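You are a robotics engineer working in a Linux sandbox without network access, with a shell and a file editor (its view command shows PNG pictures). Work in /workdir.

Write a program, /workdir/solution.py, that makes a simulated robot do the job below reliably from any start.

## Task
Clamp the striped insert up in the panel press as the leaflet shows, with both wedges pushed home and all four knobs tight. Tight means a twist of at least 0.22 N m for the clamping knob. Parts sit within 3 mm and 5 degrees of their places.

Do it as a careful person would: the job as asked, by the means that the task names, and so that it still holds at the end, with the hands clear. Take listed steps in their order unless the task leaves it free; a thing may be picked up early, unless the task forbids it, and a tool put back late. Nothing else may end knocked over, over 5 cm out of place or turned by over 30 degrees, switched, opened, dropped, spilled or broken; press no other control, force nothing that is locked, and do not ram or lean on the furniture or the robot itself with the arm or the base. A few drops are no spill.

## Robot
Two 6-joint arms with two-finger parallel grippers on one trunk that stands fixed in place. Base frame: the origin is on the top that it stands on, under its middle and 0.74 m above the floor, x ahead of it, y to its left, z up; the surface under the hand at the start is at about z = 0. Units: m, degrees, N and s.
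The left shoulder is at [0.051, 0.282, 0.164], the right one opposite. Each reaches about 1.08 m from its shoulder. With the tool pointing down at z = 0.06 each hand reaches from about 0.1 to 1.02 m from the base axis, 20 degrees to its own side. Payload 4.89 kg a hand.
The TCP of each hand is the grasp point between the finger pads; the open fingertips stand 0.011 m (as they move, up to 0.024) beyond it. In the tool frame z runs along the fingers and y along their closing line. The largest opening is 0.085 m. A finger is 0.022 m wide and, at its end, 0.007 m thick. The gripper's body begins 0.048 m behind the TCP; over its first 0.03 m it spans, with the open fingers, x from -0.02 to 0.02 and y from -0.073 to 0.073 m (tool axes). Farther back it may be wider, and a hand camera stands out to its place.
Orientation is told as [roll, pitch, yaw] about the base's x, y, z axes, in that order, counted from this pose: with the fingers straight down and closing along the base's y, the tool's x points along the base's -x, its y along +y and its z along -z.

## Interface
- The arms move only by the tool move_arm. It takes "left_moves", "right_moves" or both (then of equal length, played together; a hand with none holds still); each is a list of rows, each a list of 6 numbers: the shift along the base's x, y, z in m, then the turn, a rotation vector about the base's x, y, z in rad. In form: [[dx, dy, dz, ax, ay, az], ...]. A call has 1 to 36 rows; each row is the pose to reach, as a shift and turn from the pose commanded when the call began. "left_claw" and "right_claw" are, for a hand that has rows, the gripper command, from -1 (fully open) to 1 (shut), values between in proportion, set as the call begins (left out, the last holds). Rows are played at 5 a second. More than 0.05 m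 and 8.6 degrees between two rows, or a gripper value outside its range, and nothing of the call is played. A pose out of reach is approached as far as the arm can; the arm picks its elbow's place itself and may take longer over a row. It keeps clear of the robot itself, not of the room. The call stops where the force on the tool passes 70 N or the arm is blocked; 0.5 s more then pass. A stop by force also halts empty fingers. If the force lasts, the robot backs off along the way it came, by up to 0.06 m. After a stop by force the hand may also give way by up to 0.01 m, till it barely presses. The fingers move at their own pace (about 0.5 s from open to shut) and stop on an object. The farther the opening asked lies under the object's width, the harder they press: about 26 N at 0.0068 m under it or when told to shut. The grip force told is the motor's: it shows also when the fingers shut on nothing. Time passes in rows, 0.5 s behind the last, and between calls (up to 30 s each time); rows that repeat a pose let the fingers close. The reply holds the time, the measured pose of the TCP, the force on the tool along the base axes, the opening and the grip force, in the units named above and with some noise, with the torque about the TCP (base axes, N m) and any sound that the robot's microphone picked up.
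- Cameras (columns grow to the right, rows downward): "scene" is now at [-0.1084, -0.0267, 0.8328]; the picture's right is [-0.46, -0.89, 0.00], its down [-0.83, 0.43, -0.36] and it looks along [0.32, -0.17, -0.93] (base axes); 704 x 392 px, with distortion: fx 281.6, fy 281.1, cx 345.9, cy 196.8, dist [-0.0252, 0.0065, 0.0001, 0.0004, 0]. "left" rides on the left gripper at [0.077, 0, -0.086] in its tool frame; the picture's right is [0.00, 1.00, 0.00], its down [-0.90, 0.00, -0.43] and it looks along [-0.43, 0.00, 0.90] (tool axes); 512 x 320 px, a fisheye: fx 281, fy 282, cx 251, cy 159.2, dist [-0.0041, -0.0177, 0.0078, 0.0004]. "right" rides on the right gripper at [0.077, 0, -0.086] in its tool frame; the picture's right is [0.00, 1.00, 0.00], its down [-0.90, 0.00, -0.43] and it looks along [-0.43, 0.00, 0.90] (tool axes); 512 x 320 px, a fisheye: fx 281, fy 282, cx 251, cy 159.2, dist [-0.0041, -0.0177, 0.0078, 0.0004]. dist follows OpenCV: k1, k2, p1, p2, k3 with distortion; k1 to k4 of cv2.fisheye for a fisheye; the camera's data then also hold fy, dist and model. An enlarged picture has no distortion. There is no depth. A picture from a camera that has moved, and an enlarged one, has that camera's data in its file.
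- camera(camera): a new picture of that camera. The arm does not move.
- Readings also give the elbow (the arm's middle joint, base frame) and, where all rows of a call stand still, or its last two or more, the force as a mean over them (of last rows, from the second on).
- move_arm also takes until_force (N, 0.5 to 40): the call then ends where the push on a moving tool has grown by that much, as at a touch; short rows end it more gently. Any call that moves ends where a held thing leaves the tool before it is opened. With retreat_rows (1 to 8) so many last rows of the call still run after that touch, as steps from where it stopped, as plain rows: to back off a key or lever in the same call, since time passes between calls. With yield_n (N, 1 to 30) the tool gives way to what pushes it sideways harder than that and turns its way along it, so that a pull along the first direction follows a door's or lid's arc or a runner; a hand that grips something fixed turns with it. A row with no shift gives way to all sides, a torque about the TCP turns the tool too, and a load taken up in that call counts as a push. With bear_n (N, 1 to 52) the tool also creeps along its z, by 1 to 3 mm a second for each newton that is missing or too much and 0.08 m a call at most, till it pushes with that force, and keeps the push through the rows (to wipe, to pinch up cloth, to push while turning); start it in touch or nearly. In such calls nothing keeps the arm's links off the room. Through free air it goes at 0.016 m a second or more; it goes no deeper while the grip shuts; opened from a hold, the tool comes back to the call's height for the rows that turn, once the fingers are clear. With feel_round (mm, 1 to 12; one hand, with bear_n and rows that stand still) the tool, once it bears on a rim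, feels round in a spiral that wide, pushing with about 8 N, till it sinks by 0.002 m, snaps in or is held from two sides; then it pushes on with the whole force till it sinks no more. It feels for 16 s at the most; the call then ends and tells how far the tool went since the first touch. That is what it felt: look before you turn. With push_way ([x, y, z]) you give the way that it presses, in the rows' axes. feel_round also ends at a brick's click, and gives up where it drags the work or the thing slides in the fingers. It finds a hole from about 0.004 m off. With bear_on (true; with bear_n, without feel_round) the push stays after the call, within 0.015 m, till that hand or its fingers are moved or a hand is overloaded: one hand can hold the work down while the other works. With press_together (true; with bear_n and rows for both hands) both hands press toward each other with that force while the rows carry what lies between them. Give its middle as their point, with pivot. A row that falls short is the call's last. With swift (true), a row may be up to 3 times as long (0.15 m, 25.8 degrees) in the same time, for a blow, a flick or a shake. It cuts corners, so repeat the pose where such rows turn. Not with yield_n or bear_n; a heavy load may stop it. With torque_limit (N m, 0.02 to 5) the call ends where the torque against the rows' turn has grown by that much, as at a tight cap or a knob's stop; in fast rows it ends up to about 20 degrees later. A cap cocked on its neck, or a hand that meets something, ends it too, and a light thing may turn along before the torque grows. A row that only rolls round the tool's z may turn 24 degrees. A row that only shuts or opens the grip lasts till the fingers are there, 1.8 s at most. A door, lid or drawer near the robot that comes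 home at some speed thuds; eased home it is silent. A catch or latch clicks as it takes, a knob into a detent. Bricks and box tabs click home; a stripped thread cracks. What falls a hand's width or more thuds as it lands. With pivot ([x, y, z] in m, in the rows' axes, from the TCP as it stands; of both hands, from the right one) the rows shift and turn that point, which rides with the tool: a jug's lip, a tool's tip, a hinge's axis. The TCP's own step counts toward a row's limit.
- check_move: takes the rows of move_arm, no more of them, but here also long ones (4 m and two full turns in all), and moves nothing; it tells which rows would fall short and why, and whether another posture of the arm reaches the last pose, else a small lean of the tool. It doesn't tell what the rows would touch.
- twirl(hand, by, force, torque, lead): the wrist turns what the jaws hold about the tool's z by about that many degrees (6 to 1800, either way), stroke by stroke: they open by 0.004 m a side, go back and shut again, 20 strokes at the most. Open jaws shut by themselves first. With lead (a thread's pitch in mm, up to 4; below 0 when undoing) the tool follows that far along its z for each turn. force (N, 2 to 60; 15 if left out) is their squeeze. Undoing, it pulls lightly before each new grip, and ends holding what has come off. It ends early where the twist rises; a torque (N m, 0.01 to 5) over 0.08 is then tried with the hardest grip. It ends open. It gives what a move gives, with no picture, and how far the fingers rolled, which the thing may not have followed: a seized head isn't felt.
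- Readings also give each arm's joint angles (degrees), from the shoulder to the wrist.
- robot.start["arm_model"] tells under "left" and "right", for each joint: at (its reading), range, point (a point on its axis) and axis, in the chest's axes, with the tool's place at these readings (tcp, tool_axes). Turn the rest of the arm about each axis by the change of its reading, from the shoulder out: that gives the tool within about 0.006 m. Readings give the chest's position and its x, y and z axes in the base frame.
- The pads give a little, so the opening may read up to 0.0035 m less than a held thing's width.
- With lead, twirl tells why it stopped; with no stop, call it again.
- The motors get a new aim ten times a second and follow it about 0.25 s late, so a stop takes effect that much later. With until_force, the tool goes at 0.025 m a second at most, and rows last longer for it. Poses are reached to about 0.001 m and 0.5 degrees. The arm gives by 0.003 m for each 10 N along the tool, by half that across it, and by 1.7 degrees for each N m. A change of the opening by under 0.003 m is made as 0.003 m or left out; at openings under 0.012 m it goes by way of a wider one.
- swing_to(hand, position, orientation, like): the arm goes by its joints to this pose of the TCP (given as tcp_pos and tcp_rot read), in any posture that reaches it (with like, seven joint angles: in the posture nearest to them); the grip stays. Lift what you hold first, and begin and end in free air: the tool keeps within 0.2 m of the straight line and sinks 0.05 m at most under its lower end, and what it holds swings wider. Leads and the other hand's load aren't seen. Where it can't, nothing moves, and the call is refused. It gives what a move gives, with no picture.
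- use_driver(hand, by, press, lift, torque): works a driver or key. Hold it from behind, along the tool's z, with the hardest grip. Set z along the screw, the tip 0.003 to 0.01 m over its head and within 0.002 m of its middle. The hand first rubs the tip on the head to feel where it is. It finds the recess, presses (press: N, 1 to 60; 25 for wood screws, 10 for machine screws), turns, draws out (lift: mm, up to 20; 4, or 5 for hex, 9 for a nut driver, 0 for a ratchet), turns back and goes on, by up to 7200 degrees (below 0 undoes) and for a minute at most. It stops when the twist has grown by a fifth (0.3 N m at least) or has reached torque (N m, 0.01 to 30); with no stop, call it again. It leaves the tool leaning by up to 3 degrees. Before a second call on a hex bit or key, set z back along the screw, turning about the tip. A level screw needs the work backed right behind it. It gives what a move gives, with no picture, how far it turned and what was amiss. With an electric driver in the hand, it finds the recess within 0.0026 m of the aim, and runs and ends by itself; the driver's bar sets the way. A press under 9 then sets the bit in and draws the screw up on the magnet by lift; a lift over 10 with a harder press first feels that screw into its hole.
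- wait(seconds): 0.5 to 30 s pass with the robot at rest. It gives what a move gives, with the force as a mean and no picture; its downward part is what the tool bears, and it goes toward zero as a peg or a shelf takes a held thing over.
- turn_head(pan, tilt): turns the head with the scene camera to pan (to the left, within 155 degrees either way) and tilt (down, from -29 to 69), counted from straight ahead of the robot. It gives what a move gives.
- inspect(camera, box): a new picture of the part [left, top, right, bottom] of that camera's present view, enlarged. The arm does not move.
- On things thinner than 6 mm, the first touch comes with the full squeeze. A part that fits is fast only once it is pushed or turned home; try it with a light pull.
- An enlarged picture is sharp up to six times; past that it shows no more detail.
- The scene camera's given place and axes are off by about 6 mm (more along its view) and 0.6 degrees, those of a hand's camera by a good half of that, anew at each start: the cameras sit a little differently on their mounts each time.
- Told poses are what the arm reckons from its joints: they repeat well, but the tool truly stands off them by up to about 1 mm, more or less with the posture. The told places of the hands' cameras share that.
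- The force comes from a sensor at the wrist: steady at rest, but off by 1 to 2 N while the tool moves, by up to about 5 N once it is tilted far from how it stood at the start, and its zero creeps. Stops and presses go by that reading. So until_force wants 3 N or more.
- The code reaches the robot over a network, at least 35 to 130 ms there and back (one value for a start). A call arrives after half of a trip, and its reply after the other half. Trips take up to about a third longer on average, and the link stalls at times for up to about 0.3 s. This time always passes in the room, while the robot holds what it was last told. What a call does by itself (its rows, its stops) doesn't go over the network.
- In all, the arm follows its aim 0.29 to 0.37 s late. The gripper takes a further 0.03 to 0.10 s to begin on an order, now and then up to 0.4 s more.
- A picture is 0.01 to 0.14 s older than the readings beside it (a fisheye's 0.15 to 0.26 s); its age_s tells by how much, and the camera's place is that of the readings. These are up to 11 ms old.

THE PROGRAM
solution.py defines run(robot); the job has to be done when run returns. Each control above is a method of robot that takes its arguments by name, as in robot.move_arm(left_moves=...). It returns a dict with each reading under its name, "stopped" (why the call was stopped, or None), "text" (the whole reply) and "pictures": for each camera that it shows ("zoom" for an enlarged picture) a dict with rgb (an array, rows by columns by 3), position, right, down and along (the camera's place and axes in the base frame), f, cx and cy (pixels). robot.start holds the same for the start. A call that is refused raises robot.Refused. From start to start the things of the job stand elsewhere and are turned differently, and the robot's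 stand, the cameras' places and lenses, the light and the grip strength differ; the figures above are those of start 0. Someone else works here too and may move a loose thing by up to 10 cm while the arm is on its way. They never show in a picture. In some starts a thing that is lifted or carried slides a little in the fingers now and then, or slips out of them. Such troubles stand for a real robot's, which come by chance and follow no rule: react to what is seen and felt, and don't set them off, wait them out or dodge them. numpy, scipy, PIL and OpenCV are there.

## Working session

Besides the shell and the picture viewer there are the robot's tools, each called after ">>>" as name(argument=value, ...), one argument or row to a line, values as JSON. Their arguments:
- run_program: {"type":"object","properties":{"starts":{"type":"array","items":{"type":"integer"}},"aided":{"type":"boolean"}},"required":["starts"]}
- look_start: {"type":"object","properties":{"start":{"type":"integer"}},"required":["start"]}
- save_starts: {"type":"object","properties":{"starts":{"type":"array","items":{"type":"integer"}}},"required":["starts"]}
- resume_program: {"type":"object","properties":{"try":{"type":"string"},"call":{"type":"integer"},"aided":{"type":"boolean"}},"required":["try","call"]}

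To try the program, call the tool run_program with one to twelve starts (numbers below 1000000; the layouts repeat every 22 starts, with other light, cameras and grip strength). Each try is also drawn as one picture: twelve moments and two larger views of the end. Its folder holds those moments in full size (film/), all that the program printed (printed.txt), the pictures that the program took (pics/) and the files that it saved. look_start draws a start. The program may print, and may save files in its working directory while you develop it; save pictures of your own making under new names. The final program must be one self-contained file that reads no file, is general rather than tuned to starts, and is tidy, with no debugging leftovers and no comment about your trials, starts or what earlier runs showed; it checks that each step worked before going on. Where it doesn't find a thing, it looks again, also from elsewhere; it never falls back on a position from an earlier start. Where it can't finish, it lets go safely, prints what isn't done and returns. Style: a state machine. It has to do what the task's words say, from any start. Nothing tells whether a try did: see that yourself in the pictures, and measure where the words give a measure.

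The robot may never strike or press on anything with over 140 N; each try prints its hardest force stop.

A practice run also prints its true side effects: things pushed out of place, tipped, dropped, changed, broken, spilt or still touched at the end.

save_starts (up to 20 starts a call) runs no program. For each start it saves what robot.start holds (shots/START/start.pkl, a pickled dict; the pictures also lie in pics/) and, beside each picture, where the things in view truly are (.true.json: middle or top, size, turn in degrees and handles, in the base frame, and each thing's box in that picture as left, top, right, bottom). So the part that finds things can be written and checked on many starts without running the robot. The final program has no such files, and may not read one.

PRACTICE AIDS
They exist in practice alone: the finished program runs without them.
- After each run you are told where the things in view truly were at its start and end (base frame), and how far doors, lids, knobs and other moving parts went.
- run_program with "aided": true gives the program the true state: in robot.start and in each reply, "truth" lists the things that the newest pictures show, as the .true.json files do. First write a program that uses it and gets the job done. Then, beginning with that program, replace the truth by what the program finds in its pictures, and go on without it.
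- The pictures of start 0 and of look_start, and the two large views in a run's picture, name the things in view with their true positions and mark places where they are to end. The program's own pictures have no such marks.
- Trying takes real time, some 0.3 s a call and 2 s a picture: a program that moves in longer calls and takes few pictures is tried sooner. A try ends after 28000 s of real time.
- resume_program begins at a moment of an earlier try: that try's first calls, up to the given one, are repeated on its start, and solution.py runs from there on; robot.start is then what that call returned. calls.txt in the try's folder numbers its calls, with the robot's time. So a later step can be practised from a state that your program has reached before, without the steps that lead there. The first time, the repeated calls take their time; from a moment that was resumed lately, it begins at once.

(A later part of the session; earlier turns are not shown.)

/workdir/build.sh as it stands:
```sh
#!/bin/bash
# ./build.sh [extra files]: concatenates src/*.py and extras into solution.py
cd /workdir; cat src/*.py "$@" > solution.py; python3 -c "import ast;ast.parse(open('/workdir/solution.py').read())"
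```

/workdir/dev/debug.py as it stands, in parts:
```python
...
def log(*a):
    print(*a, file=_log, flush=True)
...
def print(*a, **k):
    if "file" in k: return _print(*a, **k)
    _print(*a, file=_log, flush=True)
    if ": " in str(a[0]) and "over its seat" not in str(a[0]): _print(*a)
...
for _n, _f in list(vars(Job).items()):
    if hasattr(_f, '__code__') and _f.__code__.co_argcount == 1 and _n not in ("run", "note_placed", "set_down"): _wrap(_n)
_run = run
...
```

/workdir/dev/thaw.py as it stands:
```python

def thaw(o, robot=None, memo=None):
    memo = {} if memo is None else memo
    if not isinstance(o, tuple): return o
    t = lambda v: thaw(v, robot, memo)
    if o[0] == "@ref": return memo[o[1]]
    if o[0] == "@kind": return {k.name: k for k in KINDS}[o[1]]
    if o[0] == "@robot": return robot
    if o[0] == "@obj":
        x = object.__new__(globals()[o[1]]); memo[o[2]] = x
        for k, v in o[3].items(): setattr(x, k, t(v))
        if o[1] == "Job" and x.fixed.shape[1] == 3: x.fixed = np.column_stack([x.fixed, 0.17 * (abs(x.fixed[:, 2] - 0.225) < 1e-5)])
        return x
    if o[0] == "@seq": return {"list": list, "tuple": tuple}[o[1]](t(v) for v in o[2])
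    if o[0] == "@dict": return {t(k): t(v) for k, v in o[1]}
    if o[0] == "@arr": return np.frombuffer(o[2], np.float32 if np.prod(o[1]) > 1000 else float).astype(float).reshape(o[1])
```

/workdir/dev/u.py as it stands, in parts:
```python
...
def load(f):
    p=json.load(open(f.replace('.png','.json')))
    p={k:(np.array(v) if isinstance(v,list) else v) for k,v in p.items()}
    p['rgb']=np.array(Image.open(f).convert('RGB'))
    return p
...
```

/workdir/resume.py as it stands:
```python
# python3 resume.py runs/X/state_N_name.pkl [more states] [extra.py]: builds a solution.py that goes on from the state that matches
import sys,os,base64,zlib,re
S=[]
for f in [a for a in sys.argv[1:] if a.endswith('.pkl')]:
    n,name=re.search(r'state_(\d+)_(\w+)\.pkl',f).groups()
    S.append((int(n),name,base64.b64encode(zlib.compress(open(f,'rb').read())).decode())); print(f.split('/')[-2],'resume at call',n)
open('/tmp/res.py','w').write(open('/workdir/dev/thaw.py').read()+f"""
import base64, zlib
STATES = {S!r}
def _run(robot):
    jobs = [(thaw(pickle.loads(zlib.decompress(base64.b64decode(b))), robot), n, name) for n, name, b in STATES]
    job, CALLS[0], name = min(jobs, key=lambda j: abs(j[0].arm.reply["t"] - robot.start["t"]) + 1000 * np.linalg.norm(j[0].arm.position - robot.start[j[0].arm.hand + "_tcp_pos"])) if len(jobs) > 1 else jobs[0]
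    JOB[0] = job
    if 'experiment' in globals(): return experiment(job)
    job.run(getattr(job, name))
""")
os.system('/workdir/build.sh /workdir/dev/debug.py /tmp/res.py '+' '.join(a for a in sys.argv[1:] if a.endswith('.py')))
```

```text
truly, at the start (base frame, m): maple stave middle [0.205, -0.327, 0.007], turned -86.0 degrees; walnut strip middle [0.255, -0.352, 0.007], turned -90.0 degrees; padauk stave middle [0.303, -0.344, 0.007], turned -93.0 degrees; walnut strip middle [0.371, -0.38, 0.007], turned -83.0 degrees; maple stave middle [0.426, -0.356, 0.007], turned 92.0 degrees; pressure bar middle [0.474, -0.352, 0.006], turned -90.0 degrees; wedge middle [0.22, 0.211, 0.006], turned 23.0 degrees; caul middle [0.362, 0.013, 0.01], turned -88.0 degrees; wedge middle [0.56, 0.21, 0.006], turned -76.0 degrees; caul middle [0.325, 0.108, 0.01], turned -90.0 degrees; thick washer middle [0.21, 0.158, 0.013], turned -90.0 degrees; thick washer middle [0.282, 0.156, 0.013], turned -93.0 degrees; thick washer middle [0.33, 0.158, 0.013], turned -90.0 degrees; thick washer middle [0.401, 0.157, 0.013], turned -87.0 degrees; clamping knob middle [0.161, 0.312, 0.012], turned 116.0 degrees; clamping knob middle [0.351, 0.212, 0.012], turned 96.0 degrees
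truly, at the end (base frame, m): maple stave middle [0.205, -0.327, 0.007], turned -86.0 degrees; walnut strip middle [0.255, -0.352, 0.007], turned -90.0 degrees; padauk stave middle [0.303, -0.344, 0.007], turned -93.0 degrees; walnut strip middle [0.371, -0.38, 0.007], turned -83.0 degrees; maple stave middle [0.426, -0.356, 0.007], turned 92.0 degrees; pressure bar middle [0.474, -0.352, 0.006], turned -90.0 degrees; wedge middle [0.22, 0.211, 0.006], turned 23.0 degrees; caul middle [0.362, 0.013, 0.01], turned -88.0 degrees; wedge middle [0.56, 0.21, 0.006], turned -76.0 degrees; caul middle [0.325, 0.108, 0.01], turned -90.0 degrees; thick washer middle [0.21, 0.158, 0.013], turned -90.0 degrees; thick washer middle [0.282, 0.156, 0.013], turned -93.0 degrees; thick washer middle [0.33, 0.158, 0.013], turned -90.0 degrees; thick washer middle [0.401, 0.157, 0.013], turned -87.0 degrees; clamping knob middle [0.161, 0.312, 0.012], turned 116.0 degrees; clamping knob middle [0.351, 0.212, 0.012], turned 96.0 degrees
Traceback (most recent call last):
  File "solution.py", line 2333, in run
    try: _run(Counted(robot))
         ~~~~^^^^^^^^^^^^^^^^
  File "solution.py", line 2249, in run
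    job.run(job.survey)
    ~~~~~~~^^^^^^^^^^^^
  File "solution.py", line 1695, in run
    state = state()
  File "solution.py", line 2326, in g
    return f(self)
  File "solution.py", line 1756, in survey
    self.calibrate(arm)
    ~~~~~~~~~~~~~~^^^^^
  File "solution.py", line 1473, in calibrate
    fit = find_mount(views, self.press) if len(views) >= 3 else None
          ~~~~~~~~~~^^^^^^^^^^^^^^^^^^^
  File "solution.py", line 1042, in find_mount
    fit = fit_edges(list(pixels), PRESS_EDGES, rough[:6], spread[:6], mount_spread=spread[6:], search=False)
  File "solution.py", line 2269, in fit_edges
    log("   fit", who, "d", np.round((f.state - np.array(state)) * [1e3, 1e3, 1e3, 1, 1, 1], 2), "sup", round(f.support, 2), f.count, *([np.round(f.mount * [1e3, 1e3, 1e3, 1, 1, 1], 2)] if k.get("mount_spread") else []))
                                                                                                                                                                                             ~~~~~^^^^^^^^^^^^^^^^
ValueError: The truth value of an array with more than one element is ambiguous. Use a.any() or a.all()

start 48: the program crashed; ended at 53 s after 27 calls; force stops 0; side effects: none; picture: runs/032_start48/film.png
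truly, at the start (base frame, m): maple stave middle [0.042, -0.202, 0.007], turned -56.0 degrees; walnut strip middle [0.142, -0.298, 0.007], turned -93.0 degrees; padauk stave middle [0.197, -0.298, 0.007], turned -92.0 degrees; walnut strip middle [0.281, -0.303, 0.007], turned -103.0 degrees; maple stave middle [0.428, -0.393, 0.007], turned 37.0 degrees; pressure bar middle [0.359, -0.127, 0.006], turned -89.0 degrees; wedge middle [0.243, 0.253, 0.006], turned -179.0 degrees; caul middle [0.182, 0.09, 0.01], turned -89.0 degrees; wedge middle [0.458, 0.252, 0.006], turned 126.0 degrees; caul middle [0.184, 0.152, 0.01], turned -98.0 degrees; thick washer middle [0.11, 0.208, 0.013], turned -90.0 degrees; thick washer middle [0.17, 0.208, 0.013], turned -90.0 degrees; thick washer middle [0.235, 0.207, 0.013], turned -91.0 degrees; thick washer middle [0.29, 0.208, 0.013], turned -90.0 degrees; clamping knob middle [0.376, 0.283, 0.012], turned 12.0 degrees; clamping knob middle [0.214, 0.395, 0.012], turned 30.0 degrees
truly, at the end (base frame, m): maple stave middle [0.042, -0.202, 0.007], turned -56.0 degrees; walnut strip middle [0.142, -0.298, 0.007], turned -93.0 degrees; padauk stave middle [0.197, -0.298, 0.007], turned -92.0 degrees; walnut strip middle [0.281, -0.303, 0.007], turned -103.0 degrees; maple stave middle [0.428, -0.393, 0.007], turned 37.0 degrees; pressure bar middle [0.359, -0.127, 0.006], turned -89.0 degrees; wedge middle [0.243, 0.253, 0.006], turned -179.0 degrees; caul middle [0.182, 0.09, 0.01], turned -89.0 degrees; wedge middle [0.458, 0.252, 0.006], turned 126.0 degrees; caul middle [0.184, 0.152, 0.01], turned -98.0 degrees; thick washer middle [0.11, 0.208, 0.013], turned -90.0 degrees; thick washer middle [0.17, 0.208, 0.013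], turned -90.0 degrees; thick washer middle [0.235, 0.207, 0.013], turned -91.0 degrees; thick washer middle [0.29, 0.208, 0.013], turned -90.0 degrees; clamping knob middle [0.376, 0.283, 0.012], turned 12.0 degrees; clamping knob middle [0.214, 0.395, 0.012], turned 30.0 degrees
Traceback (most recent call last):
  File "solution.py", line 2333, in run
    try: _run(Counted(robot))
         ~~~~^^^^^^^^^^^^^^^^
  File "solution.py", line 2249, in run
    job.run(job.survey)
    ~~~~~~~^^^^^^^^^^^^
  File "solution.py", line 1695, in run
    state = state()
  File "solution.py", line 2326, in g
    return f(self)
  File "solution.py", line 1756, in survey
    self.calibrate(arm)
    ~~~~~~~~~~~~~~^^^^^
  File "solution.py", line 1473, in calibrate
    fit = find_mount(views, self.press) if len(views) >= 3 else None
          ~~~~~~~~~~^^^^^^^^^^^^^^^^^^^
  File "solution.py", line 1042, in find_mount
    fit = fit_edges(list(pixels), PRESS_EDGES, rough[:6], spread[:6], mount_spread=spread[6:], search=False)
  File "solution.py", line 2269, in fit_edges
    log("   fit", who, "d", np.round((f.state - np.array(state)) * [1e3, 1e3, 1e3, 1, 1, 1], 2), "sup", round(f.support, 2), f.count, *([np.round(f.mount * [1e3, 1e3, 1e3, 1, 1, 1], 2)] if k.get("mount_spread") else []))
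                                                                                                                                                                                             ~~~~~^^^^^^^^^^^^^^^^
ValueError: The truth value of an array with more than one element is ambiguous. Use a.any() or a.all()
```

```bash
cd /workdir && sed -i 's/if k.get("mount_spread") else/if "mount_spread" in k else/' dev/debug.py && ./build.sh dev/debug.py && mkdir -p /tmp/smoke && cd /tmp/smoke && cat > s.py <<'EOF'
import runpy,pickle,sys
G=runpy.run_path('/workdir/solution.py')
import numpy as np,cv2
View,Prism=G['View'],G['Prism']
def gl(f):
    L=pickle.load(open(f,'rb')); v=View.__new__(View); v.__dict__.update(L['view'])
    v.rgb=v.rgb.astype(np.float32); v.logs=np.log(cv2.GaussianBlur(v.rgb,(0,0),0.7)+20); v.cover=[Prism(*c) for c in v.cover]
    return v,L['press']
V=[gl(f'/workdir/runs/031_start26/look_{c}.pkl') for c in (40,43,46,49,53)]
print(G['find_mount']([v for v,_ in V],V[0][1]))
EOF
python3 s.py; cat log.txt | tail -2; cd /workdir; python3 resume.py runs/031_start29/state_637_tighten.pkl
```

```text
Fit(state=array([ 0.2038, -0.0701,  0.    ,  0.0681,  0.    ,  0.    ]), mount=array([-0.006 , -0.0057, -0.0079,  0.0282,  0.0838,  0.0292]), support=np.float64(0.9735632183908046), ends=np.float64(0.9380022962112514), count=3480)
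   fit find_mount d [ 0.03 16.96 -4.85  0.21  0.14  0.08] sup 0.94 709
   fit find_mount d [0.01 0.   0.   0.   0.   0.  ] sup 0.97 3480 [-5.99 -5.75 -7.92  0.03  0.08  0.03]
031_start29 resume at call 637
```

>>> resume_program(
  try="031_start29",
  call=637,
)

```text
start 29: the program ran to its end; ended at 1288 s after 42 calls; force stops 0; side effects: none; picture: runs/033_start29/film.png
truly, at the start (base frame, m): maple stave middle [0.243, -0.363, 0.007], turned 87.0 degrees; walnut strip middle [0.097, -0.231, 0.007], turned -69.0 degrees; padauk stave middle [0.309, -0.352, 0.007], turned -90.0 degrees; walnut strip middle [0.37, -0.352, 0.007], turned -94.0 degrees; maple stave middle [0.185, -0.38, 0.007], turned 88.0 degrees; pressure bar middle [0.486, -0.41, 0.006], turned 2.0 degrees; wedge middle [0.322, 0.333, 0.006], turned 135.0 degrees; caul middle [0.252, 0.009, 0.01], turned -91.0 degrees; wedge middle [0.465, 0.31, 0.006], turned 18.0 degrees; caul middle [0.215, 0.081, 0.01], turned -89.0 degrees; thick washer middle [0.21, 0.158, 0.013], turned -90.0 degrees; thick washer middle [0.271, 0.159, 0.013], turned -84.0 degrees; thick washer middle [0.335, 0.159, 0.013], turned -85.0 degrees; thick washer middle [0.39, 0.158, 0.013], turned -90.0 degrees; clamping knob middle [0.18, 0.213, 0.012], turned -110.0 degrees; clamping knob middle [0.528, 0.161, 0.012], turned 144.0 degrees
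truly, at the end (base frame, m): maple stave middle [0.365, -0.12, 0.031], turned 90.0 degrees; walnut strip middle [0.341, -0.12, 0.031], turned -90.0 degrees; padauk stave middle [0.317, -0.12, 0.031], turned -90.0 degrees; walnut strip middle [0.293, -0.12, 0.031], turned -90.0 degrees; maple stave middle [0.269, -0.12, 0.031], turned 90.0 degrees; pressure bar middle [0.242, -0.12, 0.03], turned 90.0 degrees; wedge middle [0.224, -0.053, 0.03], turned 94.0 degrees; caul middle [0.305, -0.18, 0.048], turned -90.0 degrees; wedge middle [0.225, -0.186, 0.03], turned -94.0 degrees; caul middle [0.304, -0.06, 0.048], turned -90.0 degrees; thick washer middle [0.408, -0.18, 0.059], turned -92.0 degrees; thick washer middle [0.2, -0.059, 0.059], turned -85.0 degrees; thick washer middle [0.2, -0.18, 0.059], turned -85.0 degrees; thick washer middle [0.408, -0.06, 0.059], turned -103.0 degrees; clamping knob middle [0.408, -0.18, 0.073], turned -166.0 degrees; clamping knob middle [0.408, -0.06, 0.073], turned 139.0 degrees
Done: the insert is clamped up in the press.
```

```bash
cd /workdir && grep -E " T |wound|==" runs/033_start29/log.txt | sed 's/  */ /g; s/err.*F/F/' | cut -c1-130
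```

```text
== tighten call 637 t 1205 cpu 1
 # 639 l 26 [ 0.4082 -0.1802 0.1272 111.2627] 0.043 F [ 0.3 -0.6 -1.6] w 0.0428 g 0.0 T -0.03 
 # 640 l 8 [ 0.4082 -0.1802 0.0972 111.2627] {'until_force': 6.0} F [ 0.6 -0.7 -0.8] w 0.0428 g 0.0 T 0.0 
 # 641 l 1 [ 0.4082 -0.1802 0.0972 111.2627] 0.0 F [ 1.4 -1.2 -0.9] w 0.0356 g 20.8 T 0.16 
 # 642 l 36 [ 0.4082 -0.1802 0.0961 -208.7373] {'torque_limit': 0.4} F [ 1.1 -0.4 -0.9] w 0.0356 g 20.8 T -0.38 stopped in row 2 (
 wound 1
 # 643 l 1 [ 0.4081 -0.1801 0.0972 108.8002] F [-0.4 -0.6 -0.7] w 0.0356 g 21.0 T 0.34 
== leave_knob call 643 t 1217 cpu 1
 # 644 l 1 [ 0.4081 -0.1801 0.0972 108.8002] 0.043 F [ 0.7 -0.7 -1.2] w 0.0436 g 0.0 T -0.01 
 # 645 l 4 [ 0.4081 -0.1801 0.125 108.8002] F [ 0.7 -0.5 -2. ] w 0.0436 g 0.0 T -0.03 
== tighten call 645 t 1220 cpu 1
 # 647 l 20 [ 0.2002 -0.18 0.1272 95.7229] 0.043 F [ 0.8 -0.7 -1.7] w 0.0436 g 0.1 T -0.03 
 # 648 l 8 [ 0.2002 -0.18 0.0972 95.7229] {'until_force': 6.0} F [ 0.5 -0.5 -1.2] w 0.0436 g 0.0 T -0.01 
 # 649 l 1 [ 0.2002 -0.18 0.0972 95.7229] 0.0 F [ 2.4 -2.1 -1.2] w 0.0356 g 20.9 T 0.13 
 # 650 l 36 [ 0.2002 -0.18 0.0961 -224.2771] {'torque_limit': 0.4} F [ 0.8 -0.8 -1.2] w 0.0348 g 20.1 T -0.57 stopped in row 9 (le
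 wound 58
== leave_knob call 650 t 1232 cpu 1
 # 651 l 1 [ 0.2005 -0.1798 0.0975 37.8 ] 0.043 F [ 1. -0.5 -1.3] w 0.0428 g 0.0 T -0.03 
 # 652 l 4 [ 0.2005 -0.1798 0.125 37.8 ] F [ 0.7 -0.9 -1.6] w 0.0428 g 0.0 T -0.03 
== tighten call 652 t 1234 cpu 1
 # 654 l 27 [ 0.4083 -0.0602 0.1272 119.0215] 0.043 F [ 0.3 -0.7 -1.4] w 0.0428 g 0.1 T -0.01 
 # 655 l 8 [ 0.4083 -0.0602 0.0972 119.0215] {'until_force': 6.0} F [ 0.8 -1.1 -1. ] w 0.0428 g 0.0 T -0.03 
 # 656 l 1 [ 0.4083 -0.0602 0.0972 119.0215] 0.0 F [-1.5 -0.2 3.3] w 0.0352 g 20.6 T -0.12 
 # 657 l 36 [ 0.4083 -0.0602 0.0961 -200.9785] {'torque_limit': 0.4} F [ 1. -0.5 -0.7] w 0.0352 g 20.5 T -0.24 stopped in row 2 (l
 wound -1
 # 658 l 1 [ 0.4082 -0.0603 0.0977 118.3997] F [ 0.7 -0.5 -0.6] w 0.0352 g 20.6 T 0.44 
== leave_knob call 658 t 1247 cpu 1
 # 659 l 1 [ 0.4082 -0.0603 0.0977 118.3997] 0.043 F [ 1. -0.7 -1.2] w 0.0432 g 0.1 T -0.02 
 # 660 l 4 [ 0.4082 -0.0603 0.125 118.3997] F [ 0.7 -0.6 -1.7] w 0.0432 g 0.0 T -0.01 
== tighten call 660 t 1249 cpu 1
 # 662 l 20 [ 0.2003 -0.06 0.1272 101.8526] 0.043 F [ 1.1 -0.4 -1.4] w 0.0432 g 0.1 T -0.04 
 # 663 l 8 [ 0.2003 -0.06 0.0972 101.8526] {'until_force': 6.0} F [ 1.1 -0.7 -0.8] w 0.0432 g 0.0 T 0.0 
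 # 664 l 1 [ 0.2003 -0.06 0.0972 101.8526] 0.0 F [ 0.8 -1. -1.2] w 0.0356 g 20.1 T -0.04 
 # 665 l 36 [ 0.2003 -0.06 0.0961 -218.1474] {'torque_limit': 0.4} F [ 0.7 -0.4 -0.6] w 0.0352 g 20.0 T -0.27 stopped in row 3 (le
 wound 14
 # 666 l 1 [ 0.2 -0.0603 0.097 86.2 ] F [-0.2 0. -1.1] w 0.0352 g 20.1 T 0.35 
== leave_knob call 666 t 1260 cpu 2
 # 667 l 1 [ 0.2 -0.0603 0.097 86.2 ] 0.043 F [ 0.9 -0.6 -0.9] w 0.0432 g 0.0 T -0.01 
 # 668 l 4 [ 0.2 -0.0603 0.125 86.2 ] F [ 1. -0.7 -1.9] w 0.0432 g 0.1 T -0.05 
== tighten call 668 t 1263 cpu 2
 # 670 l 13 [ 0.2002 -0.18 0.1272 95.7229] 0.043 F [ 0.5 -0.3 -1.7] w 0.0428 g 0.0 T -0.03 
 # 671 l 8 [ 0.2002 -0.18 0.0972 95.7229] {'until_force': 6.0} F [ 0.7 -0.5 -1.2] w 0.0428 g 0.0 T 0.01 
 # 672 l 1 [ 0.2002 -0.18 0.0972 95.7229] 0.0 F [ 1.2 -1.7 -1.2] w 0.0348 g 20.3 T -0.01 
 # 673 l 36 [ 0.2002 -0.18 0.0961 -224.2771] {'torque_limit': 0.4} F [ 0.9 -0.5 -0.9] w 0.0348 g 20.1 T -0.56 stopped in row 2 (le
 wound 2
 # 674 l 1 [ 0.1999 -0.1795 0.0971 92.6 ] F [ 0.9 -0.2 -1.1] w 0.0348 g 20.6 T 0.12 
 # 675 l 1 [ 0.1999 -0.1795 0.0971 91.1 ] F [ 0.5 -0.7 -0.9] w 0.0348 g 20.5 T 0.4 
== leave_knob call 675 t 1273 cpu 2
 # 676 l 1 [ 0.1999 -0.1795 0.0971 91.1 ] 0.043 F [ 1.2 -0.7 -1. ] w 0.0428 g 0.1 T -0.02 
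 # 677 l 4 [ 0.1999 -0.1795 0.125 91.1 ] F [ 0.5 -0.4 -2. ] w 0.0428 g 0.1 T -0.02 
== tighten call 677 t 1276 cpu 2
== finish call 677 t 1276 cpu 2
 # 678 l 36 [ 0.3529 0.7391 0.38 65.4618] F [ 1.3 -1.1 -1.6] w 0.0428 g 0.0 T -0.02 
 # 679 l 20 [ -0.3171 0.6997 0.38 160. ] F [ 0.9 -0.7 -1.5] w 0.0428 g 0.0 T -0.01 
== report call 679 t 1288 cpu 2
```

```bash
cd /workdir && sed -i 's/, "note_placed", "set_down")/, "note_placed", "set_down", "leave_knob")/' dev/debug.py && ./build.sh dev/debug.py && cd /tmp/smoke && python3 s.py && cd /workdir
```

```text
Fit(state=array([ 0.2038, -0.0701,  0.    ,  0.0681,  0.    ,  0.    ]), mount=array([-0.006 , -0.0057, -0.0079,  0.0282,  0.0838,  0.0292]), support=np.float64(0.9735632183908046), ends=np.float64(0.9380022962112514), count=3480)
```

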